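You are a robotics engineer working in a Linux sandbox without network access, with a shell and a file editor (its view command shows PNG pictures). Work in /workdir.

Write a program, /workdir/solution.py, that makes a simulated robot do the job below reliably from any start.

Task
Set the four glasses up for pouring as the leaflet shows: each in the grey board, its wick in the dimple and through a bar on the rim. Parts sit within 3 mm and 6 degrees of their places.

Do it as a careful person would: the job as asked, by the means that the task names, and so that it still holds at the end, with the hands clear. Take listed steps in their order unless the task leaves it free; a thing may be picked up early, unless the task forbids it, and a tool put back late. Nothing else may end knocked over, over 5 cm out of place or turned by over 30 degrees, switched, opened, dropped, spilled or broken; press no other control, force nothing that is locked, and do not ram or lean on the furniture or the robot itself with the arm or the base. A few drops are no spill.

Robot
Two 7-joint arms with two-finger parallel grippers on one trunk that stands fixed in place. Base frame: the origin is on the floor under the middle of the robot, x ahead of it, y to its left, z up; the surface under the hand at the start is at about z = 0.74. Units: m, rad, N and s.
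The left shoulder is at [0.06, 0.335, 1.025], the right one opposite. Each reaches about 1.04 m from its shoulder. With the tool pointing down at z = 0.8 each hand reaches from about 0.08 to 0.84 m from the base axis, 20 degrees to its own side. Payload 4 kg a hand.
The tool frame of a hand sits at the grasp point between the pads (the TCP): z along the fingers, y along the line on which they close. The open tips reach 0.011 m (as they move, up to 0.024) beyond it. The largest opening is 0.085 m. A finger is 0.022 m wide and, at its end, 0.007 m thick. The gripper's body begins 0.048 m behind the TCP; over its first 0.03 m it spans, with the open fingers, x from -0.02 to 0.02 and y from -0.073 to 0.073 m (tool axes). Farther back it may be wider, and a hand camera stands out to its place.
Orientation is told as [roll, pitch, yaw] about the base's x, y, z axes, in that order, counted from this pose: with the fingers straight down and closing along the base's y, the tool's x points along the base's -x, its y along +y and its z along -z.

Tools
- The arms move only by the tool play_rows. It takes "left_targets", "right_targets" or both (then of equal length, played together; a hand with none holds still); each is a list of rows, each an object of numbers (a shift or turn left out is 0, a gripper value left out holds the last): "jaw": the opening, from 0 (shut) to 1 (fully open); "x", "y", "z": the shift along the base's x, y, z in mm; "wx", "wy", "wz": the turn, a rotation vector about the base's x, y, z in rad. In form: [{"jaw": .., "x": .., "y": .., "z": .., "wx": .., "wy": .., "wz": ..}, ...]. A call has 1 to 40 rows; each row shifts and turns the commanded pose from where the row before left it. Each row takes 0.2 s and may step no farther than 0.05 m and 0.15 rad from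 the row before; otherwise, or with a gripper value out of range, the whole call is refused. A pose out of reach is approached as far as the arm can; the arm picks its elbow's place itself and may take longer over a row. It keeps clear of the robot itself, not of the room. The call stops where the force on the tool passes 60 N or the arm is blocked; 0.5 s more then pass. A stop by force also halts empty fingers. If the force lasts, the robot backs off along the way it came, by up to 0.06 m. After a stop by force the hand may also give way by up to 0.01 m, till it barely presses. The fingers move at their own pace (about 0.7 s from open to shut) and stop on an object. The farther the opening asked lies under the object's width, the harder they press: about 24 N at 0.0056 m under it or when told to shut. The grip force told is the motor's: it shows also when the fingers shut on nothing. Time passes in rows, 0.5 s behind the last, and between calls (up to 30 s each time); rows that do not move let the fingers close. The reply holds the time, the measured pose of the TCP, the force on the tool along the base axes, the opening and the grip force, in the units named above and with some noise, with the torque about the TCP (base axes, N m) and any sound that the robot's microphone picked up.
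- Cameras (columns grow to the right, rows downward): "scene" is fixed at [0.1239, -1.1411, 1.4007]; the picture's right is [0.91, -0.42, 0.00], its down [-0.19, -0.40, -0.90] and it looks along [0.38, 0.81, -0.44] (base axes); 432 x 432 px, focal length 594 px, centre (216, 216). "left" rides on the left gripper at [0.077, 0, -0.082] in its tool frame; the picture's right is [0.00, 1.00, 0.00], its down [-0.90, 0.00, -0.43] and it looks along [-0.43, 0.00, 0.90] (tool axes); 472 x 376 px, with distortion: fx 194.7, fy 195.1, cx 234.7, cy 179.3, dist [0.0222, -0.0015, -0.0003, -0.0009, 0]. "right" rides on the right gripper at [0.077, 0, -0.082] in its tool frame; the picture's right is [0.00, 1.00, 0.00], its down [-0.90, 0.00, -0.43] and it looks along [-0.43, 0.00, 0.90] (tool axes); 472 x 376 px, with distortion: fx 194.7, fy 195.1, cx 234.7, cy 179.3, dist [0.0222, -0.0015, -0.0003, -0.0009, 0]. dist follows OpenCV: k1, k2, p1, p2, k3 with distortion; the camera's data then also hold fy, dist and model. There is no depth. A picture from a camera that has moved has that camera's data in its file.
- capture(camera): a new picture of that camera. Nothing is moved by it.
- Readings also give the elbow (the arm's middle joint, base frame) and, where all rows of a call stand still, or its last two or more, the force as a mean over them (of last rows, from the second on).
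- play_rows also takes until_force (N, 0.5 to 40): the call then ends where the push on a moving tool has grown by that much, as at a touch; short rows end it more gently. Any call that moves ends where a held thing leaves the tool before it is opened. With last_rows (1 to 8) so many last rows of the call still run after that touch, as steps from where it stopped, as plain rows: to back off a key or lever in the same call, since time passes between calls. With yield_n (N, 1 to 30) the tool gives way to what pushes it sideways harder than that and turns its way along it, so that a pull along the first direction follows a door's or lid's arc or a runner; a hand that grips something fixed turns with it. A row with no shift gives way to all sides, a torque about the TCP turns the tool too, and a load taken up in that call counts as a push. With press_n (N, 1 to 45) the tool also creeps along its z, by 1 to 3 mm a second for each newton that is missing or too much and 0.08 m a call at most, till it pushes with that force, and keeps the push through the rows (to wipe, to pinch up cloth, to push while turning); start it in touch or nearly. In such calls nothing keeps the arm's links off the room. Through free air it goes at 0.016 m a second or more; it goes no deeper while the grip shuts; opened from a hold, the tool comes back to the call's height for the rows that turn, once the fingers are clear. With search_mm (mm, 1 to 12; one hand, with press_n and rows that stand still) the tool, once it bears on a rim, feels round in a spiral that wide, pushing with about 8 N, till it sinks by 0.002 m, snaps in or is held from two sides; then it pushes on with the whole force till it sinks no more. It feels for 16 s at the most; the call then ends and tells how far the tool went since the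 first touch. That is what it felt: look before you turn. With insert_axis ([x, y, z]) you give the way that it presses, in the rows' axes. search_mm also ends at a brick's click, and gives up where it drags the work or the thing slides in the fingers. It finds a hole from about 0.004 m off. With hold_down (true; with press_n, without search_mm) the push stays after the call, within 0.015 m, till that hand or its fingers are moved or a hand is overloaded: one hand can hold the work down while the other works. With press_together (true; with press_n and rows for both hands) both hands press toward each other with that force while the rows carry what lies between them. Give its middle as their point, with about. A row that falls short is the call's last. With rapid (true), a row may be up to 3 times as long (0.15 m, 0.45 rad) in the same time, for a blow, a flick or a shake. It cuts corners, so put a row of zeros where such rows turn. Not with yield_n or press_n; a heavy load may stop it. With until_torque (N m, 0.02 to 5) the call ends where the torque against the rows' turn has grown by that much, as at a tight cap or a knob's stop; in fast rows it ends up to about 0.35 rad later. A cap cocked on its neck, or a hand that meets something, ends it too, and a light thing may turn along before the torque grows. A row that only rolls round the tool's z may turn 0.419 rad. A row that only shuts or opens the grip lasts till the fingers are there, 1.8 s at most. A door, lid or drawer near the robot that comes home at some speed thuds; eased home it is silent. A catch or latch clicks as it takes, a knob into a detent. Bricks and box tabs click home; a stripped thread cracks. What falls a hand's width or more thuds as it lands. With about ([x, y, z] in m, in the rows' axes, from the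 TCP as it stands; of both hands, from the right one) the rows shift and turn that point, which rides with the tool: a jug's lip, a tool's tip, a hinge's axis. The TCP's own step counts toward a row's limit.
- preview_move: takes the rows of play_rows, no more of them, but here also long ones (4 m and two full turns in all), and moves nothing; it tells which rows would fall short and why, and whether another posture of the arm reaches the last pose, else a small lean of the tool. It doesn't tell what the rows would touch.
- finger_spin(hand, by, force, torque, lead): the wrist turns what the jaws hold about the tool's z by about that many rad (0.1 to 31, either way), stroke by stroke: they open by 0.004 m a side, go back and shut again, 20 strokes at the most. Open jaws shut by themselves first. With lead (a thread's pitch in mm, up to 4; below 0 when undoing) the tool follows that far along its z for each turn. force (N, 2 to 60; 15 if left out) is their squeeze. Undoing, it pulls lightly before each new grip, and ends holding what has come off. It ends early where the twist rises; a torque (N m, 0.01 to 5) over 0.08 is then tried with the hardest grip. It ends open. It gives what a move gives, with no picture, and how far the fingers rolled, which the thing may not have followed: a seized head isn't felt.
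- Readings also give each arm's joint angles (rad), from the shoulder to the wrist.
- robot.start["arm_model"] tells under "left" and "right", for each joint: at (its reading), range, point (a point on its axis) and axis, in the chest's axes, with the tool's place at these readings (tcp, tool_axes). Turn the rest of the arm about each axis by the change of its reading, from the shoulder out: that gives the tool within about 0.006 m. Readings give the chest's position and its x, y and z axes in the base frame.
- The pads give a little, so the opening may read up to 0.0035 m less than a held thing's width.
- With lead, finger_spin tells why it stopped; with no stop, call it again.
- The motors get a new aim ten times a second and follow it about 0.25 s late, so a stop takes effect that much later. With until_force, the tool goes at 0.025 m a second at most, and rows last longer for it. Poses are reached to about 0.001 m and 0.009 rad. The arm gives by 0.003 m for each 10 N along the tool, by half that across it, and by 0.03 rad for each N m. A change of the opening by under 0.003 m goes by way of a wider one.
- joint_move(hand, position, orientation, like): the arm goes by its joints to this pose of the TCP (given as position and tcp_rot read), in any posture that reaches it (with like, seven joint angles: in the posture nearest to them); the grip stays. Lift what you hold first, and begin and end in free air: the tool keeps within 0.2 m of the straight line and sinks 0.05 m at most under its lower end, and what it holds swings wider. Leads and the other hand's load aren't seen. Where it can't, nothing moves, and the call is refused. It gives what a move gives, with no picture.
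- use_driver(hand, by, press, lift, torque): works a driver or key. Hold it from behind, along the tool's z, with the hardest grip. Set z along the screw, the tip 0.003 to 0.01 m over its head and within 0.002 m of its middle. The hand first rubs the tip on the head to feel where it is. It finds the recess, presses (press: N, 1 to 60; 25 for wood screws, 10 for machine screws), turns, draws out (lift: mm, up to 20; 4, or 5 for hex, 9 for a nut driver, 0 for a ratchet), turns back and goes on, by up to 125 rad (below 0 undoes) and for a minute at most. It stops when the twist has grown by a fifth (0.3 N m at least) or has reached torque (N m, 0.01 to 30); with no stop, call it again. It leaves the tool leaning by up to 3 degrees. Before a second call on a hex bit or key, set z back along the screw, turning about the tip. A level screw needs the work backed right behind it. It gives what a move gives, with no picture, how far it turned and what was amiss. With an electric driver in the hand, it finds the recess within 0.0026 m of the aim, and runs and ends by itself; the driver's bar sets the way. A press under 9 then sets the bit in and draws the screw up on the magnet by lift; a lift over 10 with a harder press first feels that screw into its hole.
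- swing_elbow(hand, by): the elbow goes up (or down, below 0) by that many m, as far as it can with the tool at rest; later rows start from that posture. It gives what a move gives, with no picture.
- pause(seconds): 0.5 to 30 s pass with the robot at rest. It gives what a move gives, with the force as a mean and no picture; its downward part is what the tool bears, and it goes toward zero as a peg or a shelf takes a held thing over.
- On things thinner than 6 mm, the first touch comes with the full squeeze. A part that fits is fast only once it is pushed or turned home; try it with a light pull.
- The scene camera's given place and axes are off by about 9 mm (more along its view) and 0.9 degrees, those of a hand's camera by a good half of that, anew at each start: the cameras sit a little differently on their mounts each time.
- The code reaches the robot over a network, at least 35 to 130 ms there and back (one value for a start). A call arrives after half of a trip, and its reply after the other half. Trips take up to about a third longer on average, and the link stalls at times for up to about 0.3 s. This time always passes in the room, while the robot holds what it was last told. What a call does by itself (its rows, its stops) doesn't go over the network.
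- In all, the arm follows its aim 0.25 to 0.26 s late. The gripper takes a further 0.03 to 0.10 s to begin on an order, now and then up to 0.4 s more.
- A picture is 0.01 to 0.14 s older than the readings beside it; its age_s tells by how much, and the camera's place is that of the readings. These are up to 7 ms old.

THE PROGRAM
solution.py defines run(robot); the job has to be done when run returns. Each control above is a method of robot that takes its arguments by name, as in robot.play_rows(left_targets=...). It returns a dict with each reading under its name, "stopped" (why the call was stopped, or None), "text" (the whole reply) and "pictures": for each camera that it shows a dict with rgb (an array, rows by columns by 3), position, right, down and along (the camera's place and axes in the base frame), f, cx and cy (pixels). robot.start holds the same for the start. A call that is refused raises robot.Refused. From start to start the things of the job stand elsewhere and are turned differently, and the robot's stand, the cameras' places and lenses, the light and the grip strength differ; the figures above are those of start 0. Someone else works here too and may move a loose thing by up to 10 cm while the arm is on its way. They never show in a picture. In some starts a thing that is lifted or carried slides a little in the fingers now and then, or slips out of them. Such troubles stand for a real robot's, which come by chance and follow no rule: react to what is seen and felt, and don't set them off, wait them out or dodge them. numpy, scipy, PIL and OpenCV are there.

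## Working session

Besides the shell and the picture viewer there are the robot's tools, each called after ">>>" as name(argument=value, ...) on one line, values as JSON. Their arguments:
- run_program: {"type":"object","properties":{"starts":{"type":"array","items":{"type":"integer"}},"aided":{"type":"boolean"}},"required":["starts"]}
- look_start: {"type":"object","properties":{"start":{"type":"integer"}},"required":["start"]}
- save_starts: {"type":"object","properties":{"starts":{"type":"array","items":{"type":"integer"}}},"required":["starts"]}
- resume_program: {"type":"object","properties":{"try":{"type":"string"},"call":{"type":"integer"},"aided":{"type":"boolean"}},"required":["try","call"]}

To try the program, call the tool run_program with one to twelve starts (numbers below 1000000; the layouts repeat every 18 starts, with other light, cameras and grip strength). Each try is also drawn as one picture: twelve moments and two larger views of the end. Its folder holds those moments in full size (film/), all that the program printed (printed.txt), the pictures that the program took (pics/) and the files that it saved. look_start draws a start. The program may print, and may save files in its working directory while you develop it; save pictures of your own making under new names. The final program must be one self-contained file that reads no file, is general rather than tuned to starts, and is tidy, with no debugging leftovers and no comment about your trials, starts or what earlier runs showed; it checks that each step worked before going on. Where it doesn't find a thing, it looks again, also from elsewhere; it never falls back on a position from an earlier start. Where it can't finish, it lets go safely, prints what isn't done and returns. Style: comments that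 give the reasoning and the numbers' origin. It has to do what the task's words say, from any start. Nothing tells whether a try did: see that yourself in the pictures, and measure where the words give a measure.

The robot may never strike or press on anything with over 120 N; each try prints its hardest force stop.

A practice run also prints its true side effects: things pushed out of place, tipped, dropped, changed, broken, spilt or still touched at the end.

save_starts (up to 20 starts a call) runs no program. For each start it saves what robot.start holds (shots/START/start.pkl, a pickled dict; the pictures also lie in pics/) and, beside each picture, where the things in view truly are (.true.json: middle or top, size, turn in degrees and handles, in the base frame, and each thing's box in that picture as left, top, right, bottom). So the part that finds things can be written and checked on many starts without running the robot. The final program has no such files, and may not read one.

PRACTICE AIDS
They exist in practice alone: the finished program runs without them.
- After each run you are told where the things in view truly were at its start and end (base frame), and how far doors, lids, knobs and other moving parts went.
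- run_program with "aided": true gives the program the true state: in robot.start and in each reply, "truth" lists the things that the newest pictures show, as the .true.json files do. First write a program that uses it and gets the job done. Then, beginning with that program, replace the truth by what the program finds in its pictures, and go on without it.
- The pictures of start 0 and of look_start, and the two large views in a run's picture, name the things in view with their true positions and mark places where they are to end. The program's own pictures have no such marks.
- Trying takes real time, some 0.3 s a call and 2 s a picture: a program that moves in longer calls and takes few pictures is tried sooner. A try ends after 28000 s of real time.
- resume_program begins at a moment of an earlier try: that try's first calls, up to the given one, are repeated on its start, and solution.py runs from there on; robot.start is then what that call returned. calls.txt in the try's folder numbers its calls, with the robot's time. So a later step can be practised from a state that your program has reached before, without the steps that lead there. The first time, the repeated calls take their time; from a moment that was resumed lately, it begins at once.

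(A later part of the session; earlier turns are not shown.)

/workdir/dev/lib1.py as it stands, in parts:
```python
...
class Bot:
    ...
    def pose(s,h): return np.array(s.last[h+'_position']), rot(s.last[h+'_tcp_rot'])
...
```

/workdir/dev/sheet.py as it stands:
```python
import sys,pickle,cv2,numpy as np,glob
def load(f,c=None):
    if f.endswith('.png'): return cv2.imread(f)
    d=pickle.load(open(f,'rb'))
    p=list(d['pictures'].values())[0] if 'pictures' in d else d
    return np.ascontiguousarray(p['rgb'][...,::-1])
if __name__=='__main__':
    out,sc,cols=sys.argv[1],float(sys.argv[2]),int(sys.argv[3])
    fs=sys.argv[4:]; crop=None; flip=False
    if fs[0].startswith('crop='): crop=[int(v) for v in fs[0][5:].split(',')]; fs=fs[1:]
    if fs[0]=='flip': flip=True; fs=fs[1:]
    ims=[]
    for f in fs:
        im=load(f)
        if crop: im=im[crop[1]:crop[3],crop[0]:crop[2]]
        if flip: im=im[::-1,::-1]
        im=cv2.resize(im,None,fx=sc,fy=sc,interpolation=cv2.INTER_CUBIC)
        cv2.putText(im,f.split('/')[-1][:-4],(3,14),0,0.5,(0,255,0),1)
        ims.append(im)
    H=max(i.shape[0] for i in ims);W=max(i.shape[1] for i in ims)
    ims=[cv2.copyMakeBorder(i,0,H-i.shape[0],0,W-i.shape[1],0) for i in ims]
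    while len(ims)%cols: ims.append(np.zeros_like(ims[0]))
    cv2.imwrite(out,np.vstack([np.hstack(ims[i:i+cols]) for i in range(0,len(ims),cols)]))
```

```bash
cd /workdir; sed -n 52,65p runs/007_start15/printed.txt | cut -c1-330; head -5 runs/007_start15/calls.txt | cut -c1-300; python3 - <<'E'
import pickle,glob
for f in sorted(glob.glob('runs/007_start15/p03[0-1]*.pkl'))+sorted(glob.glob('runs/007_start15/p029*.pkl')):
    d=pickle.load(open(f,'rb')); print(f,d['right_joint angles'],d['right_elbow'],d['right_position'],d['time'],d['stopped'])
d=pickle.load(open('shots/0/start.pkl','rb')); print(d.keys()); print(d['arm_model']['right'])
E
```

```text
PLAN frosted [ 0.683 -0.028  0.769] (15.5, np.float64(0.04915668143302303), array([ 0.68092945, -0.028     ,  0.79372741]), array([0.        , 0.26179939, 0.        ]))
  go right t=85.7 [ 0.6824 -0.029   0.8982] a=[-0.3 15.   0. ] err=[ 1.5 -1.  -1.8] F=[ 0.4 -0.2 -0.1] gap=0.0752 0.0 []
SEE ghigh [ 0.683 -0.028  0.769] yaw 75.0 tilt 0 [0.74, 0.798] in tool [-32.9  -1.  124.9]
  go right t=86.7 [ 0.6805 -0.0287  0.8326] a=[ 0.3 14.8 -0.1] err=[-0.4 -0.7 -1.1] F=[0.  0.3 0.4] gap=0.0752 0.0 []
SEE gover [ 0.683 -0.028  0.769] yaw 75.0 tilt 0 [0.74, 0.798] in tool [-13.8  -0.8  62.1]
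  go right t=89.7 [ 0.6813 -0.0281  0.7951] a=[-0.2 14.8 -0.1] err=[ 0.4 -0.1  1.4] F=[-0.1  0.2  0.4] gap=0.0752 0.1 []
SEE gat [ 0.683 -0.028  0.769] yaw 75.0 tilt 0 [0.74, 0.798] in tool [-5.  -0.2 25.7]
  grip 0 0.0492 21.4 [-0.1  0.   0.4] [ 0.6813 -0.0281  0.7953]
  go right t=92.2 [ 0.681  -0.0284  0.82  ] a=[-0.2 15.   0. ] err=[ 0.1 -0.4  1.3] F=[ 0.6 -0.2 -0.7] gap=0.0492 21.9 []
SEE glift [ 0.683 -0.028  0.794] yaw 75.0 tilt 0 [0.765, 0.823] in tool [-4.8 -0.4 25.6]
  go right t=93.9 [ 0.6761 -0.0346  0.9053] a=[-2.2 15.1  0.2] err=[ 97.4 124.3  78. ] F=[-0.1  0.3 -0.5] gap=0.0492 21.8 []
SEE ghover [ 0.678 -0.035  0.879] yaw 73.0 tilt 0 [0.85, 0.908] in tool [-5.   0.4 25.9]
  go right t=94.7 [ 0.6733 -0.0355  0.9035] a=[-2.7 15.1  0.1] err=[ 94.3 122.9  80.2] F=[ 0.5  0.5 -1.5] gap=0.0492 21.3 []
  go right t=101.1 [ 0.6031 -0.1249  0.8308] a=[-2.7 15.4  0.3] err=[24.1 33.5 27.5] F=[-0.3  0.2 -1.3] gap=0.0492 21.4 ["stopped in row 4 (right hand): the force on the tool changed by as much as was asked; the commanded pose now lies on the row's line, as far along as the tool got"]
1 2.5 s play_rows
2 8.5 s play_rows
3 10.3 s play_rows
4 10.3 s capture
5 12.5 s play_rows
runs/007_start15/p030_ghover.pkl [0.984, 1.367, 1.854, 1.079, 1.595, -1.653, -3.054] [0.3022, 0.006, 1.1034] [0.6761, -0.0346, 0.9053] 93.9 None
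runs/007_start15/p031_gdone.pkl [1.087, 1.407, 1.918, 1.569, 1.621, -1.677, -2.676] [0.2674, 0.0354, 1.0881] [0.6027, -0.126, 0.8888] 103.6 None
runs/007_start15/p029_glift.pkl [1.007, 1.335, 1.491, 1.141, 1.784, -1.337, -3.012] [0.286, 0.0137, 1.117] [0.681, -0.0284, 0.82] 92.2 None
dict_keys(['stopped', 'text', 'time', 'left_position', 'left_tcp_rot', 'left_contact_force', 'left_wrist_torque', 'left_finger_gap', 'left_gripper_force', 'left_joint angles', 'left_elbow', 'right_position', 'right_tcp_rot', 'right_contact_force', 'right_wrist_torque', 'right_finger_gap', 'right_gripper_force', 'right_joint angles', 'right_elbow', 'chest position', 'chest axes', 'pictures', 'arm_model'])
{'at': [-0.25429, 0.55589, -0.86481, 1.50116, 0.43197, 1.28421, 2.48291], 'range': [[-3.05433, 3.05433], [-2.19911, 2.19911], [-3.05433, 3.05433], [0.03491, 2.53073], [-3.05433, 3.05433], [-2.04204, 2.04204], [-3.05433, 3.05433]], 'point': [[0.06, -0.33, -0.1284], [0.0586, -0.3352, 0.0], [0.1645, -0.3693, 0.1787], [0.269, -0.3922, 0.36], [0.4242, -0.2648, 0.3036], [0.5044, -0.2024, 0.2737], [0.5043, -0.2023, 0.1063]], 'axis': [[0.0, 0.0, 1.0], [0.2516, 0.9678, 0.0], [-0.5107, 0.1328, -0.8494], [-0.4623, 0.7906, 0.4015], [-0.7586, -0.5871, 0.2825], [-0.6121, 0.7908, -0.0001], [-0.0002, -0.0001, 1.0]], 'slides': [False, False, False, False, False, False, False], 'tcp': [0.5044, -0.2023, -0.0358], 'tool_axes': [[-1.0, -0.0001, -0.0002], [-0.0001, 1.0, 0.0001], [0.0002, 0.0001, -1.0]]}
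```

```bash
cd /workdir; python3 - <<'E'
import pickle,glob,numpy as np
np.set_printoptions(precision=2,suppress=True,linewidth=200)
from scipy.spatial.transform import Rotation as Ro
def show(f):
    d=pickle.load(open(f,'rb')); R=Ro.from_euler('xyz',d['right_tcp_rot']).as_matrix()@np.diag([-1.,1,-1]); az,roll,l=Ro.from_matrix(R@np.diag([1.,-1,-1])).as_euler('ZXY',degrees=True)
    w=np.array(d['right_position'])-.3095*R[:,2]-[.06,-.335,1.025]
    print(f[9:-4],np.array(d['right_joint angles']),np.array(d['right_elbow']),np.array(d['right_position']),int(az),int(-l),int(roll),'w',np.linalg.norm(w).round(2))
for f in sorted(glob.glob('runs/007_start15/p0*.pkl'))[:30]:
    if not any(k in f for k in('over.','lift')) or 'ghover' in f: show(f)
for r in (0,6,11,13,16):
    fs=sorted(glob.glob(f'runs/007_start{r}/p0*.pkl')); J=np.array([pickle.load(open(f,'rb'))['right_joint angles']+pickle.load(open(f,'rb'))['right_elbow'] for f in fs]); print(r,J.min(0),J.max(0))
E
```

```text
start15/p001_survey [-0.13  0.13  0.19  2.09 -0.31  0.53  0.55] [ 0.11 -0.34  1.44] [ 0.49 -0.42  0.97] 0 24 0 w 0.38
start15/p002_survey [ 0.66  0.18  0.19  2.01  0.3   0.58 -0.7 ] [ 0.13 -0.29  1.44] [ 0.48 -0.17  0.98] 0 24 0 w 0.41
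start15/p003_survey [ 1.03  0.55  0.14  1.46  0.35  0.9  -1.1 ] [ 0.18 -0.14  1.38] [0.49 0.08 0.97] 0 24 0 w 0.56
start15/p004_survey [ 0.66  0.8   0.07  0.98  0.23  1.02 -0.7 ] [ 0.3  -0.15  1.32] [0.68 0.03 0.97] 0 24 0 w 0.65
start15/p005_survey [-0.17  0.54 -0.11  1.47  0.03  0.7   0.07] [ 0.27 -0.37  1.39] [ 0.69 -0.38  0.98] 0 25 0 w 0.55
start15/p006_cal [ 0.75  0.56  0.3   1.95  0.21  0.28 -0.72] [ 0.23 -0.18  1.38] [ 0.54 -0.12  0.85] 0 25 0 w 0.43
start15/p007_cal [ 0.8   0.84  0.68  1.23 -0.25  1.29 -1.77] [ 0.28 -0.11  1.3 ] [ 0.58 -0.14  0.9 ] -89 14 0 w 0.61
start15/p008_cal [ 0.39  0.59  0.33  1.53 -0.34  1.18 -0.74] [ 0.28 -0.25  1.38] [ 0.52 -0.2   0.91] -44 -9 0 w 0.54
start15/p009_cal [ 1.26  0.8   0.85  2.24  0.18 -0.33 -0.96] [ 0.16 -0.04  1.32] [ 0.54 -0.12  0.84] 0 44 0 w 0.34
start15/p010_cal [-0.37  1.1  -1.39  1.4   0.92  1.27  0.65] [ 0.4  -0.48  1.22] [ 0.58 -0.13  0.9 ] 90 15 0 w 0.56
start15/p011_cal [-0.15  0.98 -1.15  1.3   1.04  1.6   0.61] [ 0.4  -0.39  1.26] [ 0.58 -0.22  0.91] 90 -15 0 w 0.58
start15/p012_cal [-0.25  1.09 -1.39  1.25  1.06  1.57  1.4 ] [ 0.42 -0.44  1.22] [ 0.59 -0.17  0.92] 134 0 0 w 0.59
start15/p013_cal [-0.12  0.79 -0.88  1.68  0.89  0.93 -1.1 ] [ 0.35 -0.37  1.33] [ 0.55 -0.14  0.86] 0 10 0 w 0.49
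start15/p014_ghigh [ 0.64  1.24 -0.82  0.33  0.92  1.46 -0.62] [ 0.38 -0.1   1.17] [0.65 0.17 0.9 ] 14 14 0 w 0.73
start15/p016_gat [ 0.57  1.31 -0.81  0.58  0.97  1.23 -0.77] [ 0.41 -0.12  1.13] [0.65 0.17 0.8 ] 14 15 0 w 0.71
start15/p018_ghover [ 0.24  0.94 -0.77  1.41  0.99  0.98 -1.29] [ 0.39 -0.25  1.27] [ 0.58 -0.    0.83] 0 15 0 w 0.56
start15/p019_gdone [ 0.24  0.88 -0.78  1.39  0.92  1.03 -1.24] [ 0.38 -0.26  1.29] [ 0.58 -0.    0.87] 0 15 0 w 0.57
start15/p020_ghigh [ 0.65  1.2  -0.47  0.62  1.24  1.17 -1.43] [ 0.37 -0.1   1.18] [0.77 0.1  0.9 ] -15 44 0 w 0.7
start15/p022_gat [ 0.65  1.32 -0.41  0.72  1.32  1.03 -1.63] [ 0.39 -0.09  1.13] [0.76 0.09 0.79] -15 44 0 w 0.69
start15/p024_ghover [-0.43  1.   -0.9   1.96  2.34  0.08 -1.27] [ 0.38 -0.48  1.26] [ 0.58 -0.08  0.82] 60 44 0 w 0.41
start15/p025_gdone [-0.42  0.86 -0.84  1.95  2.34 -0.05 -1.36] [ 0.35 -0.46  1.3 ] [ 0.58 -0.09  0.86] 60 45 0 w 0.42
start15/p026_ghigh [ 0.98  1.24  1.55  1.05  1.85 -1.46 -3.06] [ 0.29 -0.    1.16] [ 0.68 -0.03  0.9 ] 0 15 0 w 0.65
start15/p028_gat [ 1.01  1.37  1.48  1.15  1.76 -1.31 -3.  ] [0.29 0.01 1.1 ] [ 0.68 -0.03  0.8 ] 0 14 0 w 0.63
start15/p030_ghover [ 0.98  1.37  1.85  1.08  1.59 -1.65 -3.05] [0.3  0.01 1.1 ] [ 0.68 -0.03  0.91] -2 15 0 w 0.64
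0 [-0.6   0.13 -1.02  0.38 -0.28 -0.14 -1.77  0.11 -0.52  1.14] [ 1.07  1.29  0.6   2.07  0.73  1.53  1.13  0.45 -0.06  1.44]
6 [-0.94  0.13 -1.2   0.31 -0.29 -0.2  -1.45  0.11 -0.62  1.07] [ 1.07  1.47  0.52  2.08  0.95  1.7   1.86  0.45 -0.12  1.44]
11 [-0.96  0.13 -1.1   0.33 -0.27 -0.26 -1.67  0.11 -0.58  1.13] [ 1.02  1.33  0.52  2.08  0.98  1.7   2.06  0.45 -0.14  1.44]
13 [-1.24  0.13 -1.24  0.38 -0.38 -0.39 -1.71  0.11 -0.68  1.13] [ 1.09  1.32  0.73  2.2   0.96  1.55  1.65  0.44 -0.11  1.44]
16 [-0.8   0.14 -1.26  0.34 -0.24 -0.31 -1.77  0.11 -0.55  1.09] [ 0.93  1.42  0.66  2.07  1.08  1.66  1.77  0.46 -0.1   1.44]
```

```bash
cd /workdir; fs=""; for s in 0 11 15; do for n in 1 3; do for t in bhigh bover bat bside bdown bdone; do fs="$fs $(ls runs/007_start$s/*_$t.pkl | sed -n ${n}p)"; done; done; done; python3 dev/sheet.py v/a.png 1.5 6 crop=150,150,320,300 $fs
```

```text
(no output)
```

View /workdir/v/a.png

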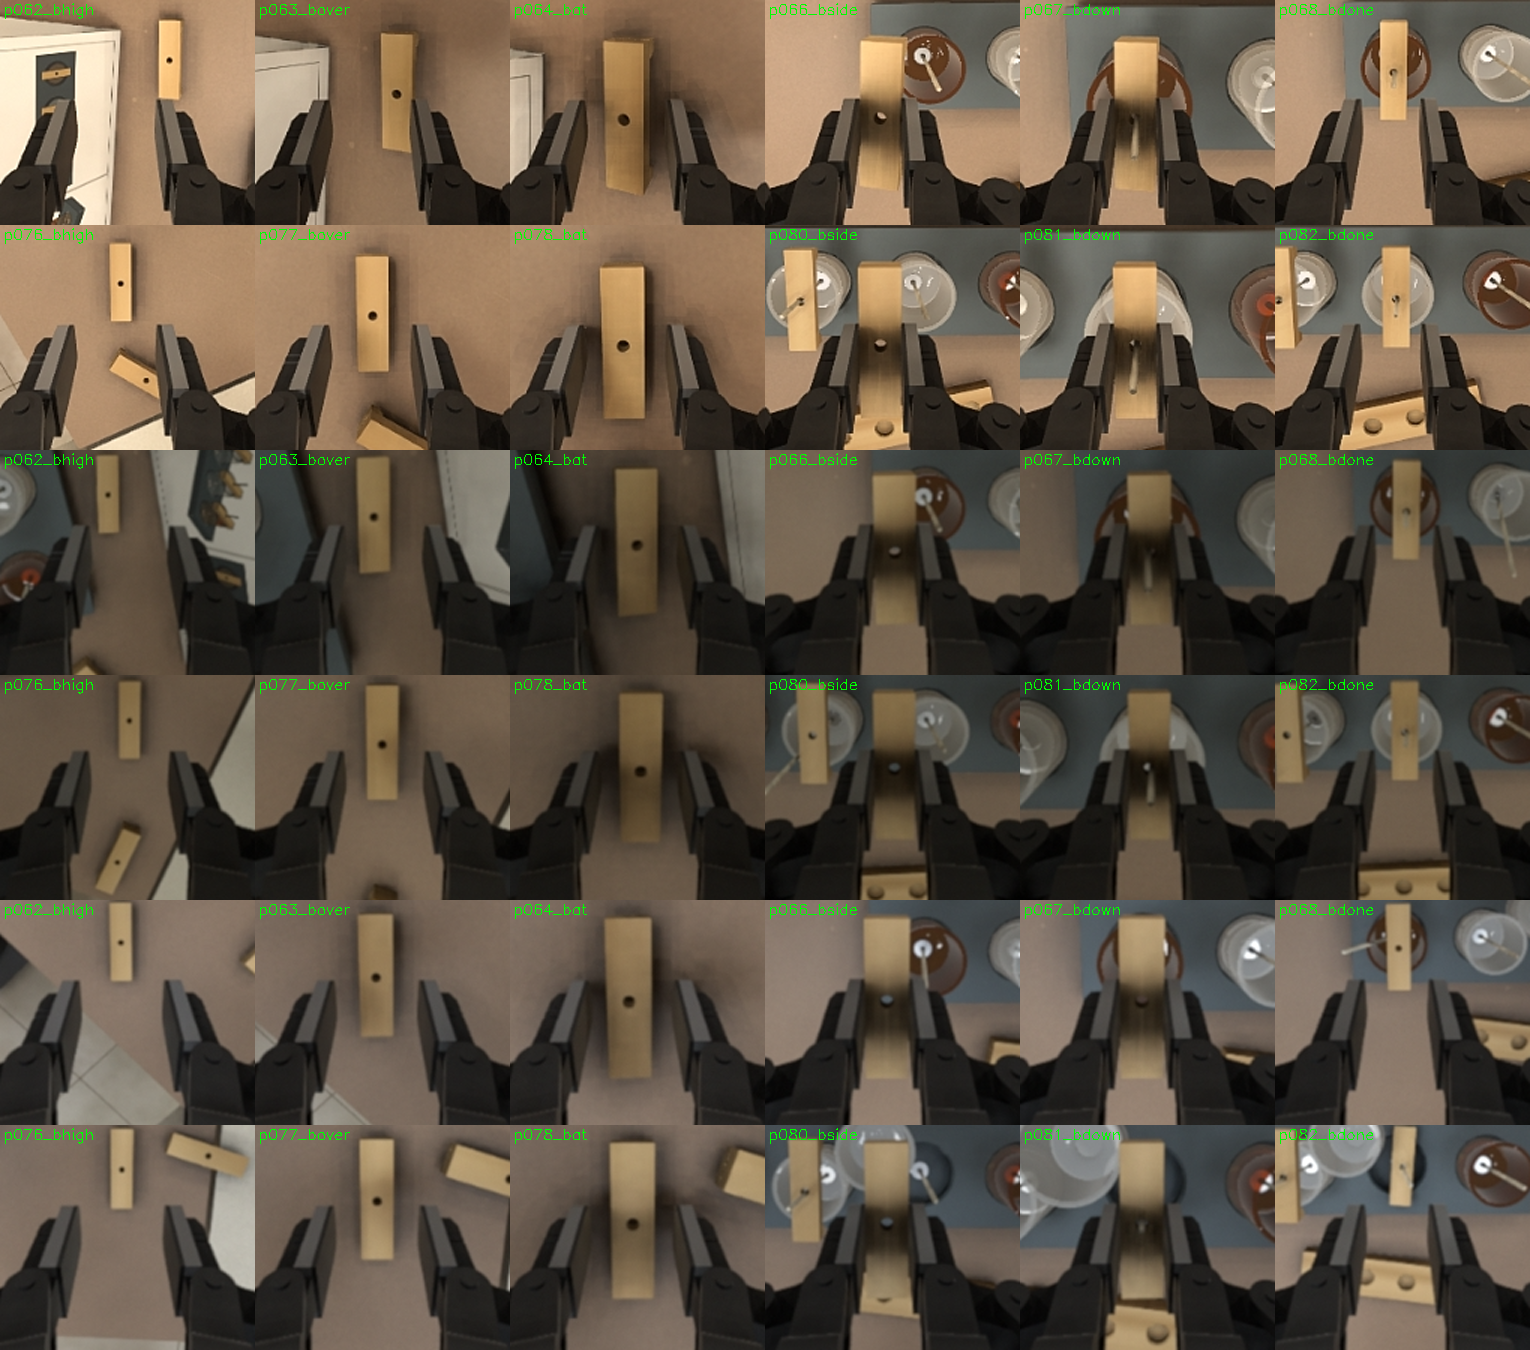

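```bash
cd /workdir; mkdir -p src; cat > src/a_base.py <<'E'
"""Sets four candle glasses up for pouring: glasses into the board, wicks into the dimples, bars on."""
import itertools

import cv2
import numpy as np
from scipy import ndimage, optimize
from scipy.spatial.transform import Rotation

DEG = np.pi / 180
X, Y, UP = np.eye(3)
TABLE = 0.74

BOARD = (0.330, 0.092, 0.025)
SOCKETS = (0.12, 0.04, -0.04, -0.12)
SOCKET_FLOOR = 0.012
GLASS = (0.050, 0.050, 0.058)
RIM_RADIUS = 0.0235
DIMPLE_FLOOR, DIMPLE_DEPTH = 0.004, 0.002
WICK = (0.003, 0.003, 0.095)
TAB_RADIUS = 0.0075
REST = (0.170, 0.040, 0.013)
POCKETS = (0.063, 0.021, -0.021, -0.063)
POCKET_FLOOR = 0.008
BAR = (0.068, 0.018, 0.015)
BAR_FEET = 0.006
LEAFLET = (0.42, 0.20, 0.265)
SIZES = dict(board=BOARD, amber=GLASS, frosted=GLASS, wick=WICK, rest=REST, bar=BAR, leaflet=LEAFLET)
ORDER = ("amber", "frosted", "frosted", "amber")


def turn(vector):
    return Rotation.from_rotvec(vector).as_matrix()


def wrap(angle, period=2 * np.pi):
    return (angle + period / 2) % period - period / 2


def ramp(value, low, high):
    return np.clip((value - low) / (high - low), 0, 1)


def norm(vector):
    return np.linalg.norm(vector, axis=-1)


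def grid(*axes):
    return np.stack(np.meshgrid(*axes, indexing="ij"), -1)


def circle(count):
    angles = np.arange(count) * 2 * np.pi / count
    return np.c_[np.cos(angles), np.sin(angles), np.zeros(count)]


class Pose:
    """Where a frame lies: its origin p and its axes, the columns of R."""

    def __init__(self, p=(0, 0, 0), R=np.eye(3)):
        self.p, self.R = np.array(p, float), R

    def __matmul__(self, other):
        return Pose(self.p + self.R @ other.p, self.R @ other.R)

    def __call__(self, points):
        return np.asarray(points) @ self.R.T + self.p

    def inverse(self):
        return Pose(-self.R.T @ self.p, self.R.T)

    def shifted(self, by):
        return Pose(self.p + by, self.R)

    @property
    def yaw(self):
        return np.arctan2(self.R[1, 0], self.R[0, 0])

    @property
    def tilt(self):
        return np.arccos(np.clip(self.R[2, 2], -1, 1))


def fingertip(gap):
    """How far the tips reach beyond the TCP: they swing on an arc from 24 mm (shut) to 11 mm (open)."""
    return np.interp(gap, [0, 0.02, 0.04, 0.06, 0.07, 0.085], [0.024, 0.0236, 0.0218, 0.0183, 0.0158, 0.011])


def hand_boxes(gap):
    """The hand as boxes in the tool frame, ((x0, x1), (y0, y1), (z0, z1)) each."""
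    tip, half = fingertip(gap), gap / 2
    finger = [((-0.011, 0.011), (half, half + 0.007), (tip - 0.008, tip)),
              ((-0.011, 0.011), (half, half + 0.014), (tip - 0.034, tip - 0.008)),
              ((-0.016, 0.016), (half, half + 0.033), (tip - 0.056, tip - 0.036)),
              ((-0.020, 0.020), (0, half / 2 + 0.052), (-0.095, tip - 0.058))]
    mirrored = [(x, (-y[1], -y[0]), z) for x, y, z in finger]
    camera = ((0.064, 0.097), (-0.014, 0.014), (-0.115, -0.084))
    body = [((-0.057, 0.038), (-0.03, 0.03), (-0.16, -0.083)),
            ((-0.040, 0.077), (-0.047, 0.047), (-0.17, -0.143)),
            ((-0.050, 0.050), (-0.05, 0.05), (-0.30, -0.22))]
    return finger + mirrored + [camera] + body
E
cat > src/b_view.py <<'E'


class View:
    """A hand camera's picture, with the maps between its pixels and the room."""

    def __init__(self, picture, tool, gap, mount):
        self.rgb = picture["rgb"].astype(np.float32)
        self.focal = np.array([picture["f"], picture["fy"]])
        self.centre = np.array([picture["cx"], picture["cy"]])
        self.distortion = picture["dist"]
        axes = np.array([picture["right"], picture["down"], picture["along"]]).T
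        self.nominal = Pose(picture["position"], Rotation.from_matrix(axes).as_matrix())
        self.tool, self.gap, self.layers = tool, gap, {}
        self.remount(mount)

    def remount(self, mount):
        self.camera = self.nominal @ mount

    def pixels(self, points):
        local = (points - self.camera.p) @ self.camera.R
        depth = np.maximum(local[..., 2], 1e-3)
        x, y = np.clip(local[..., 0] / depth, -2, 2), np.clip(local[..., 1] / depth, -2, 2)
        k1, k2, p1, p2, k3 = self.distortion
        r2 = x * x + y * y
        gain = 1 + r2 * (k1 + r2 * (k2 + r2 * k3))
        bent = [x * gain + 2 * p1 * x * y + p2 * (r2 + 2 * x * x), y * gain + p1 * (r2 + 2 * y * y) + 2 * p2 * x * y]
        return np.stack(bent, -1) * self.focal + self.centre

    def sample(self, image, points):
        """The image's values where the points show; NaN outside the picture."""
        spot = self.pixels(points)
        return ndimage.map_coordinates(image, [spot[..., 1], spot[..., 0]], order=1, cval=np.nan)

    def read(self, layer, points):
        return self.sample(self.layers[layer], points)

    def classify(self, table_colour):
        relative = (self.rgb + 2) / (table_colour + 2)
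        r, g, b = np.moveaxis(relative, -1, 0)
        smooth = np.log(cv2.GaussianBlur(relative.astype(np.float32), (0, 0), 0.6))
        light, red, blue = smooth[..., 1], smooth[..., 0] - smooth[..., 1], smooth[..., 2] - smooth[..., 1]
        cold = blue - red
        self.layers = dict(
            table=ramp(np.hypot(red, blue), 0.11, 0.06),
            board=ramp(cold, 0.31, 0.40) * ramp(light, 0.12, 0),
            wood=ramp(blue, -0.05, -0.12) * ramp(red, 0.18, 0.11) * ramp(light, -0.45, -0.15),
            amber=ramp(red, 0.10, 0.22) * ramp(light, -0.1, -0.35),
            frosted=ramp(cold, 0.07, 0.15) * ramp(light, -0.28, -0.12) * ramp(cold, 0.42, 0.36),
            light=light, red=red, blue=blue, cold=cold, r=r, g=g, b=b)
        hidden = np.zeros(g.shape, np.uint8)
        for box in hand_boxes(self.gap)[:8]:
            corners = self.pixels(self.tool(grid(*box).reshape(-1, 3)))
            cv2.fillConvexPoly(hidden, cv2.convexHull(corners.round().astype(np.int32)), 1)
        hidden = cv2.dilate(hidden, np.ones((3, 3), np.uint8)) > 0
        self.layers = {name: np.where(hidden, np.nan, image).astype(np.float32) for name, image in self.layers.items()}
E
cat > dev/data.py <<'E'
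import sys,glob,pickle,os
import numpy as np
G=globals()
for f in sorted(glob.glob('/workdir/src/[a-d]_*.py')): exec(compile(open(f).read(),f,'exec'),G)
np.set_printoptions(precision=2,suppress=True,linewidth=220)
MOUNTS={'007_start0':[5.19,-5.2,-2.95,15.26,3.21,5.43],'007_start11':[0.13,2.2,-5.4,-4.56,-7.45,0.1],'007_start13':[-0.7,2.41,-0.68,-3.85,10.99,4.59],'007_start15':[1.28,2.53,2.21,7.56,9.05,3.42],'007_start16':[2.74,-1.83,8.89,-6.95,4.68,-8.94],'007_start6':[4.27,4.,10.95,7.35,4.35,4.12],'006_start1':[-1.07,-4.57,-6.13,-7.19,-4.68,3.84]}
TC={}
def raw(fn):
    d=pickle.load(open(fn,'rb')); run=fn.split('/')[-2]; m=np.array(d.get('mount') if 'mount' in d else np.array(MOUNTS[run])*1e-3); side=list(d['pictures'])[0]
    tool=Pose(d[side+'_position'],Rotation.from_euler('xyz',d[side+'_tcp_rot']).as_matrix()@np.diag([-1.,1,-1]))
    v=View(d['pictures'][side],tool,d[side+'_finger_gap'],Pose(m[:3],turn(m[3:]))); v.truth=d.get('truth',[]); v.name=run+'/'+os.path.basename(fn)[:-4]; v.d=d; return v
def load(fn):
    run=os.path.dirname(fn); v=raw(fn)
    if run not in TC:
        P=grid(np.arange(.45,.7,.01),np.arange(-.45,.1,.01),[.74]).reshape(-1,3); ws=[raw(f) for f in sorted(glob.glob(run+'/p*_survey.pkl'))[:2]]
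        TC[run]=np.array([np.nanmedian([w.sample(w.rgb[...,i],P) for w in ws]) for i in range(3)])
    v.classify(TC[run]); return v
def files(run,*tags): return sorted(sum([glob.glob(f'/workdir/runs/{run}/p*_{t}.pkl') for t in tags],[]))
def sheet(ims,cols,out='v/a.png',sc=1):
    ims=[np.clip(np.nan_to_num(i,nan=90),0,255).astype(np.uint8) for i in ims]; ims=[cv2.cvtColor(i,cv2.COLOR_GRAY2BGR) if i.ndim==2 else i for i in ims]
    H=max(i.shape[0] for i in ims)+2;W=max(i.shape[1] for i in ims)+2
    ims=[cv2.copyMakeBorder(i,0,H-i.shape[0],0,W-i.shape[1],0) for i in ims]
    while len(ims)%cols: ims.append(np.zeros_like(ims[0]))
    im=np.vstack([np.hstack(ims[i:i+cols]) for i in range(0,len(ims),cols)]); cv2.imwrite('/workdir/'+out,cv2.resize(im,None,fx=sc,fy=sc,interpolation=cv2.INTER_CUBIC if sc>1 else cv2.INTER_AREA))
def paint(v):
    l=v.layers; return sum(l[k][...,None]*np.array(c) for k,c in dict(table=(40,70,40),board=(255,60,0),wood=(0,230,230),amber=(0,0,255),frosted=(255,200,255)).items())
E
python3 - <<'E'
import sys; sys.path.insert(0,'dev')
from data import *
ims=[]
for run in ('007_start0','007_start11','007_start15','006_start1'):
    fs=files(run,'survey'); fs=[fs[1],fs[3],files(run,'bside')[0],files(run,'ghover')[1]]
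    ims+=[paint(load(f))[:330] for f in fs]
sheet(ims,4,sc=.85)
E
```

```text
(no output)
```

View /workdir/v/a.png

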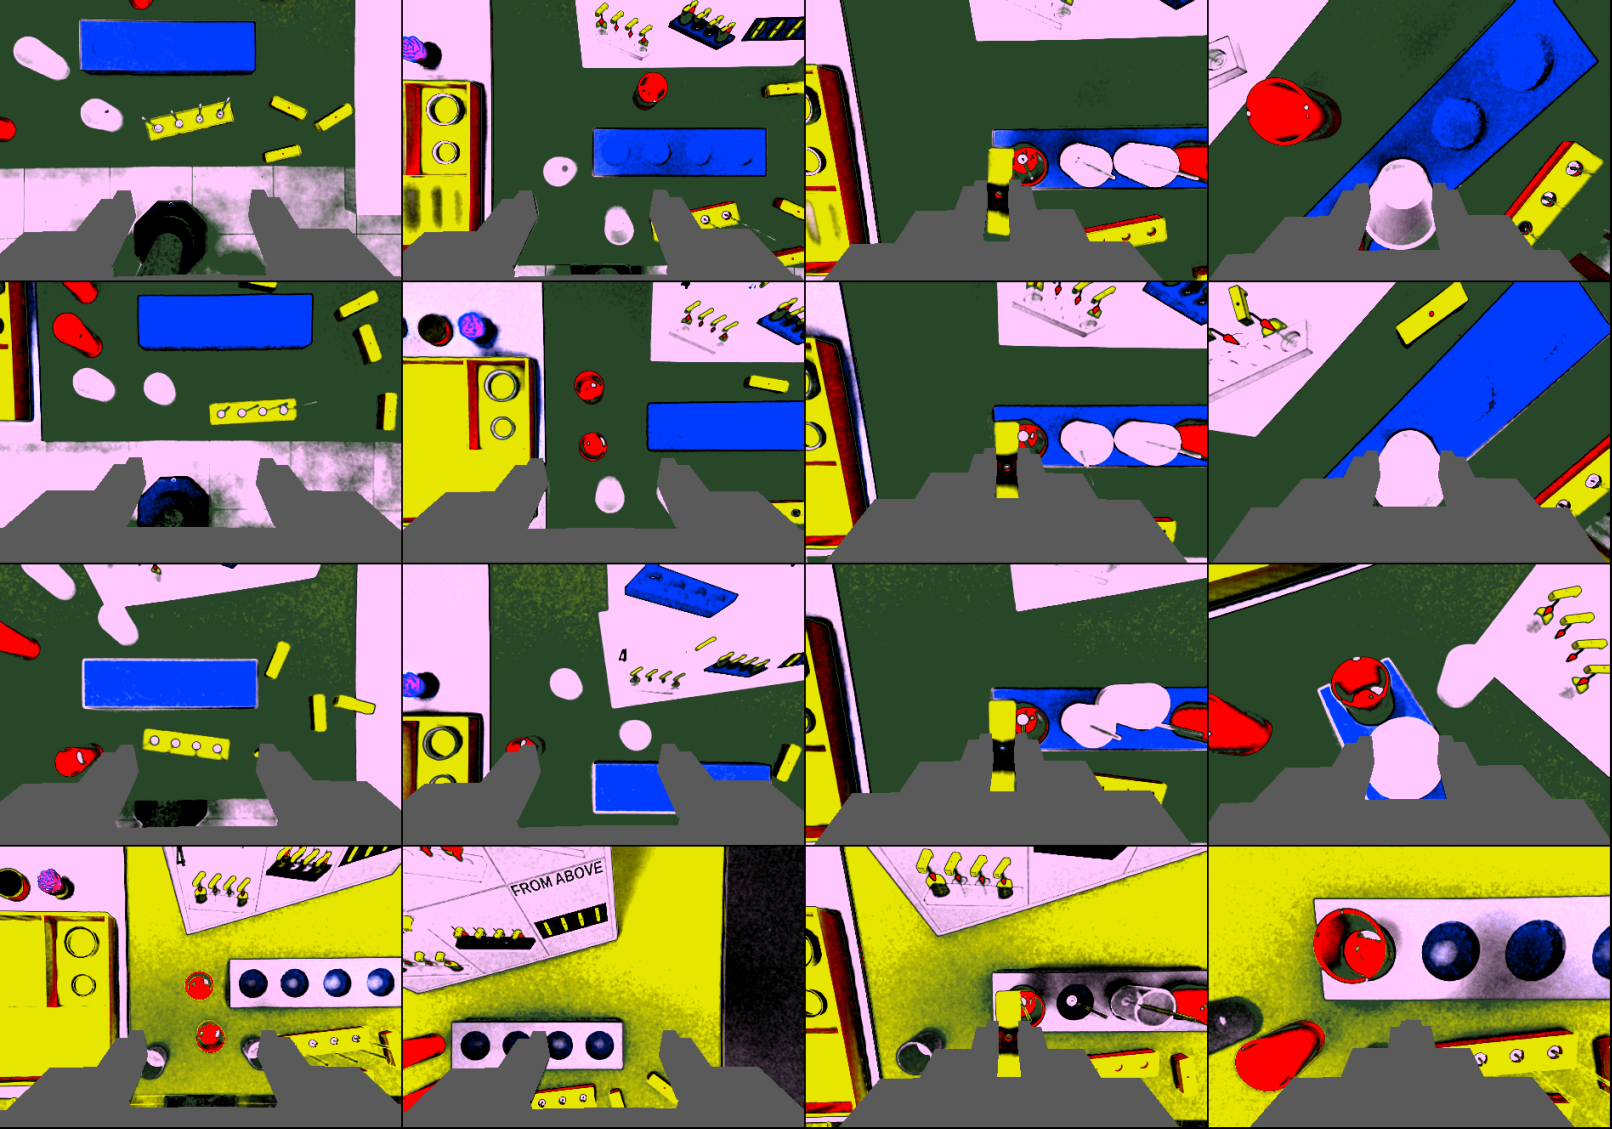

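```bash
cd /workdir; python3 - <<'E'
s=open('src/b_view.py').read()
s=s.replace("light=light, red=red, blue=blue, cold=cold, r=r, g=g, b=b)","light=light, red=red, blue=blue, cold=cold, b=b, yellow=g - 0.8 * b, warm=r - 0.63 * b)")
s+='''

def table_colour(views):
    """The commonest hue in front of the robot is the table top's."""
    points = grid(np.arange(0.42, 0.8, 0.015), np.arange(-0.48, 0.16, 0.015), [TABLE]).reshape(-1, 3)
    colours = np.vstack([np.stack([view.sample(view.rgb[..., i], points) for i in range(3)], -1) for view in views])
    colours = colours[colours[:, 1] > 45]
    hues = np.log((colours[:, [0, 2]] + 2) / (colours[:, [1]] + 2))
    alike = norm(hues[::20, None] - hues) < 0.05
    return np.median(colours[alike[alike.sum(1).argmax()]], 0)
'''
open('src/b_view.py','w').write(s)
s=open('dev/data.py').read()
a=s.index("        P=grid("); b=s.index("    v.classify")
s=s[:a]+"        TC[run]=table_colour([raw(f) for f in sorted(glob.glob(run+'/p*_survey.pkl'))[:6]])\n"+s[b:]
s+='''
KIND={'amber glass':'amber','frosted glass':'frosted','tabbed wick':'wick','wick bar':'bar','pouring board':'board','wick rest':'rest','leaflet':'leaflet'}
def tpose(t): return Pose([*t['centre'][:2],t['foot_top_z'][0]],turn(UP*t['yaw']*DEG))
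def nearest(v,kinds,to=None):
    to=v.tool([0,0,.03]) if to is None else to
    c=[t for t in v.truth if KIND.get(t['name']) in kinds]
    return min(c,key=lambda t:norm((t['centre']-to)*[1,1,.3])) if c else None
'''
open('dev/data.py','w').write(s)
E
cat > src/c_fit.py <<'E'


def step_probes(layer, points, normals, reach, contrast):
    """Probes for an edge: the layer is higher inside than outside."""
    return layer, np.stack([points - normals * reach, points + normals * reach]), np.array([1, -1]) / contrast


def ridge_probes(layer, points, normals, reach, contrast):
    """Probes for a line: the layer is higher on it than beside it (lower, if contrast is negative)."""
    spots = np.stack([points, points - normals * reach, points + normals * reach])
    return layer, spots, np.array([1, -0.5, -0.5]) / contrast


def rectangle(size, spacing):
    """Points on the sides of a box's top, away from the corners, and their outward normals."""
    points, normals = [], []
    for out, along in ((0, 1), (1, 0)):
        count = max(5, round(size[along] / spacing))
        for sign, place in itertools.product((-1, 1), np.linspace(-0.5, 0.5, count) * (size[along] - 0.008)):
            normals.append(sign * np.eye(3)[out])
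            points.append(normals[-1] * size[out] / 2 + np.eye(3)[along] * place + UP * size[2])
    return np.array(points), np.array(normals)


def board_outline(eye):
    """The board's outline as seen from eye (in its frame)."""
    points, normals = rectangle(BOARD, 0.008)
    facing = ((eye - points) * normals).sum(1) > 0
    points[:, 2] = np.where(facing, 0.001, BOARD[2] - 0.001)
    return points, normals


def probes(kind, view, pose):
    eye = pose.inverse()(view.camera.p)
    pixel = norm(eye - UP * SIZES[kind][2] * (kind != "wick")) / view.focal[0]
    if kind in ORDER:
        ring = circle(48)
        contrast = 0.1 if kind == "frosted" else -0.1
        return [ridge_probes("b", ring * RIM_RADIUS + UP * GLASS[2], ring, 0.0015 + 1.7 * pixel, contrast)]
    if kind == "wick":
        ring = circle(24)
        return [step_probes(layer, ring * TAB_RADIUS + UP * 0.001, ring, 1.5 * pixel, contrast)
                for layer, contrast in (("b", 0.4), ("blue", 0.15))]
    if kind == "board":
        return [step_probes("warm", *board_outline(eye), 1.5 * pixel, -0.15)]
    return [step_probes("yellow", *rectangle(SIZES[kind], 0.008), 1.5 * pixel, 0.1)]


def agreement(view, probe, turns, shifts):
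    """For many poses at once: each probe's verdict from -1 to 1, NaN where it is hidden."""
    layer, spots, weights = probe
    values = view.read(layer, np.einsum("mij,knj->mkni", turns, spots, optimize=True) + shifts[:, None, None])
    signal = np.einsum("mkn,k->mn", values, weights)
    return signal / (1 + abs(signal))


def fit(views, kind, guess, spans, frame=None, model=probes):
    """The pose near guess that best explains the pictures, and how well it does (0 to 1)."""
    frame = frame or guess
    local = frame.inverse() @ guess
    tests = [(view, probe) for view in views for probe in model(kind, view, guess)]
    spans = np.array(spans, float)
    scatter = np.random.default_rng(0).uniform(-1, 1, (1500, 6))
    scatter[0] = 0
    best = np.zeros(6)
    for level in range(9):
        trials = best + scatter[:300 if level else None] * spans * (0.6 ** (level + 1) if level else 1)
        turned = frame.R @ turn(trials[:, 3:])
        turns, shifts = turned @ local.R, frame(trials[:, :3]) + turned @ local.p
        verdicts = np.hstack([agreement(view, probe, turns, shifts) for view, probe in tests])
        seen = np.maximum(np.isfinite(verdicts).sum(1), 0.5 * verdicts.shape[1])
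        scores = np.nansum(verdicts, 1) / seen
        winner = np.argmax(scores - 0.01 * ((trials / np.maximum(spans, 1e-9)) ** 2).sum(1))
        best = trials[winner]
    return Pose(shifts[winner], turns[winner]), scores[winner]
E
cat > dev/tfit.py <<'E'
import sys,time; sys.path.insert(0,'dev')
from data import *
rng=np.random.default_rng(1)
def test(tags,kinds,spans,hand=False,runs=MOUNTS):
  for tag in tags:
    E=[];bad=[];t0=time.time()
    for run in runs:
        for f in files(run,tag):
            v=load(f); t=nearest(v,kinds)
            if t is None or t['tilt']>3: continue
            T=tpose(t); sp=np.array(spans)*[1e-3,1e-3,1e-3,DEG,DEG,DEG]; fr=Pose(v.tool([0,0,.01]),v.tool.R) if hand else T
            d=rng.uniform(-.6,.6,6)*sp; g=fr@Pose(d[:3],turn(d[3:]))@fr.inverse()@T
            P,sc=fit([v],KIND[t['name']],g,sp,frame=fr if hand else None)
            Z=turn(UP*np.arctan2(v.tool.R[1,0],v.tool.R[0,0])); e=np.r_[(P.p-T.p)@Z*1e3,P.tilt/DEG,wrap(P.yaw-T.yaw,np.pi)/DEG,sc]
            if norm(e[:3])>2.2: bad.append((v.name[4:],t['name'][:5],e))
            else: E.append(e)
    E=np.array(E); print(tag,kinds,len(E),'mean',E.mean(0),'sd',E.std(0),'score min',np.sort(E[:,5])[:3],'t',round((time.time()-t0)/(len(E)+len(bad)),2))
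    for b in bad[:6]: print('    BAD',*b)
if __name__=='__main__':
    test(['ghigh','gover','gat','gdone','whigh2','whover'],('amber','frosted'),[10,10,0,0,0,0])
    test(['glift','ghover'],('amber','frosted'),[8,1,8,0,10,0],True)
    test(['whigh','wat'],('wick',),[6,6,0,0,0,0])
    test(['bhigh','bover','bat','bdone'],('bar',),[8,8,0,0,0,12])
    test(['blift','bside'],('bar',),[8,1,6,0,10,0],True)
    test(['ghover','gdone'],('board',),[6,6,0,0,0,2])
E
time python3 dev/tfit.py
```

```text
ghigh ('amber', 'frosted') 31 mean [-0.07  0.16  0.    0.    0.    0.76] sd [0.5  0.56 0.   0.   0.   0.05] score min [0.64 0.67 0.68] t 0.1
gover ('amber', 'frosted') 28 mean [ 0.29 -0.13  0.    0.    0.    0.78] sd [0.63 0.52 0.   0.   0.   0.05] score min [0.61 0.72 0.73] t 0.08
    BAD start0/p024_gover frost [1.98 8.2  0.   0.   0.   0.11]
    BAD start1/p026_gover frost [-5.68  3.88 -0.    0.    0.    0.81]
gat ('amber', 'frosted') 28 mean [ 0.6  -0.14  0.    0.    0.    0.77] sd [0.63 0.56 0.   0.   0.   0.04] score min [0.6  0.73 0.73] t 0.09
gdone ('amber', 'frosted') 26 mean [ 0.16 -0.1  -0.    0.    0.    0.77] sd [0.37 0.57 0.   0.   0.   0.03] score min [0.68 0.74 0.74] t 0.1
    BAD start1/p032_gdone amber [-0.48 -4.69 -0.    0.    0.    0.  ]
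whigh2 ('amber', 'frosted') 24 mean [-0.31  0.09 -0.    0.    0.    0.75] sd [0.45 0.64 0.   0.   0.   0.04] score min [0.68 0.69 0.71] t 0.09
whover ('amber', 'frosted') 28 mean [-0.39 -0.05 -0.    0.    0.    0.75] sd [0.57 0.59 0.   0.   0.   0.05] score min [0.62 0.63 0.69] t 0.13
glift ('amber', 'frosted') 11 mean [ 0.44 -0.07 -1.    0.71 -0.    0.71] sd [0.87 0.44 0.71 0.46 0.   0.09] score min [0.52 0.61 0.68] t 0.08
    BAD start0/p029_glift frost [ 3.2  -0.69  0.1   3.46 -0.05  0.66]
    BAD start0/p035_glift amber [ 4.71 -0.93 -0.25  4.05  0.02  0.67]
    BAD start11/p017_glift amber [ 0.32  0.25 -2.55  0.27 -0.    0.72]
    BAD start11/p023_glift frost [14.08  0.37  5.34 11.64 -0.59  0.42]
    BAD start11/p029_glift frost [ 3.53 -0.07 -0.7   3.77  0.03  0.41]
    BAD start11/p035_glift amber [ 6.56  0.33 -0.45  6.03 -0.16  0.5 ]
ghover ('amber', 'frosted') 4 mean [-0.19 -0.07 -1.41  0.28 -0.    0.77] sd [0.64 0.51 0.33 0.18 0.   0.03] score min [0.74 0.74 0.77] t 0.1
    BAD start0/p015_ghover amber [-0.66 -0.72 -2.09  0.32  0.    0.78]
    BAD start0/p021_ghover frost [ 6.05  0.16 -0.02  7.38 -0.1   0.58]
    BAD start0/p030_ghover frost [-4.86  0.5  -3.76  2.71 -0.02  0.65]
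    BAD start0/p036_ghover amber [-2.68  0.19 -3.81  1.24  0.    0.68]
    BAD start11/p018_ghover amber [-3.14 -0.46 -3.09  2.73 -0.03  0.67]
    BAD start11/p024_ghover frost [ 4.38 -0.42 -0.87  4.62 -0.07  0.45]
whigh ('wick',) 28 mean [ 0.08  0.23 -0.    0.    0.    0.61] sd [0.34 0.53 0.   0.   0.   0.06] score min [0.38 0.42 0.59] t 0.07
wat ('wick',) 28 mean [-0.33  0.12 -0.    0.    0.    0.63] sd [0.35 0.46 0.   0.   0.   0.03] score min [0.6 0.6 0.6] t 0.07
bhigh ('bar',) 28 mean [0.25 0.01 0.   0.   0.01 0.7 ] sd [0.61 0.57 0.   0.   0.42 0.01] score min [0.67 0.67 0.68] t 0.05
bover ('bar',) 28 mean [ 0.35 -0.01  0.    0.    0.    0.67] sd [0.42 0.42 0.   0.   0.32 0.02] score min [0.61 0.63 0.65] t 0.04
bat ('bar',) 24 mean [ 0.3  -0.09  0.    0.    0.02  0.62] sd [0.42 0.41 0.   0.   0.36 0.03] score min [0.55 0.58 0.59] t 0.04
bdone ('bar',) 23 mean [ 0.53  0.08 -0.    0.    0.05  0.71] sd [0.26 0.48 0.   0.   0.4  0.02] score min [0.68 0.69 0.69] t 0.06
blift ('bar',) 12 mean [ 0.71 -0.15 -0.11  1.67 -0.    0.58] sd [0.63 0.26 0.92 1.39 0.01 0.03] score min [0.53 0.55 0.57] t 0.04
    BAD start0/p079_blift wick  [ 1.39 -0.02  1.82  1.58 -0.    0.57]
    BAD start11/p072_blift wick  [ 1.85  0.05 -3.9   2.4  -0.01  0.49]
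    BAD start11/p086_blift wick  [ 3.02  0.19 -6.15  7.58  0.01  0.52]
    BAD start13/p065_blift wick  [ 1.94  0.25 -1.22  3.42  0.02  0.57]
    BAD start13/p072_blift wick  [ 2.7   0.21 -1.82  5.44  0.    0.56]
    BAD start13/p086_blift wick  [ 2.47 -0.69 -1.79  3.68  0.    0.53]
bside ('bar',) 17 mean [ 0.35 -0.03  0.46  3.2  -0.    0.65] sd [0.85 0.55 0.98 2.3  0.01 0.03] score min [0.58 0.62 0.62] t 0.04
    BAD start0/p073_bside wick  [ 0.29 -0.93  2.49  4.31  0.02  0.68]
    BAD start0/p080_bside wick  [ 0.95 -0.3   2.81  2.61 -0.02  0.62]
    BAD start11/p073_bside wick  [ 2.02 -0.07 -3.96  3.85  0.03  0.65]
    BAD start11/p087_bside wick  [ 0.52 -0.54 -6.47  1.87 -0.01  0.55]
    BAD start13/p066_bside wick  [ 1.74  0.28 -1.77  2.06 -0.01  0.62]
    BAD start13/p087_bside wick  [2.84 0.41 0.97 4.92 0.02 0.6 ]
ghover ('board',) 26 mean [-0.22  0.    0.    0.   -0.08  0.42] sd [0.63 0.43 0.   0.   0.15 0.09] score min [0.26 0.26 0.29] t 0.14
    BAD start0/p036_ghover pouri [-4.07 -3.37  0.    0.    0.04  0.51]
    BAD start6/p016_ghover pouri [-0.57 -2.51  0.    0.   -0.04  0.49]
gdone ('board',) 27 mean [-0.02 -0.06  0.    0.   -0.06  0.49] sd [0.49 0.44 0.   0.   0.08 0.06] score min [0.3  0.38 0.38] t 0.15
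real	0m41.205s
user	1m16.962s
sys	0m2.497s
```

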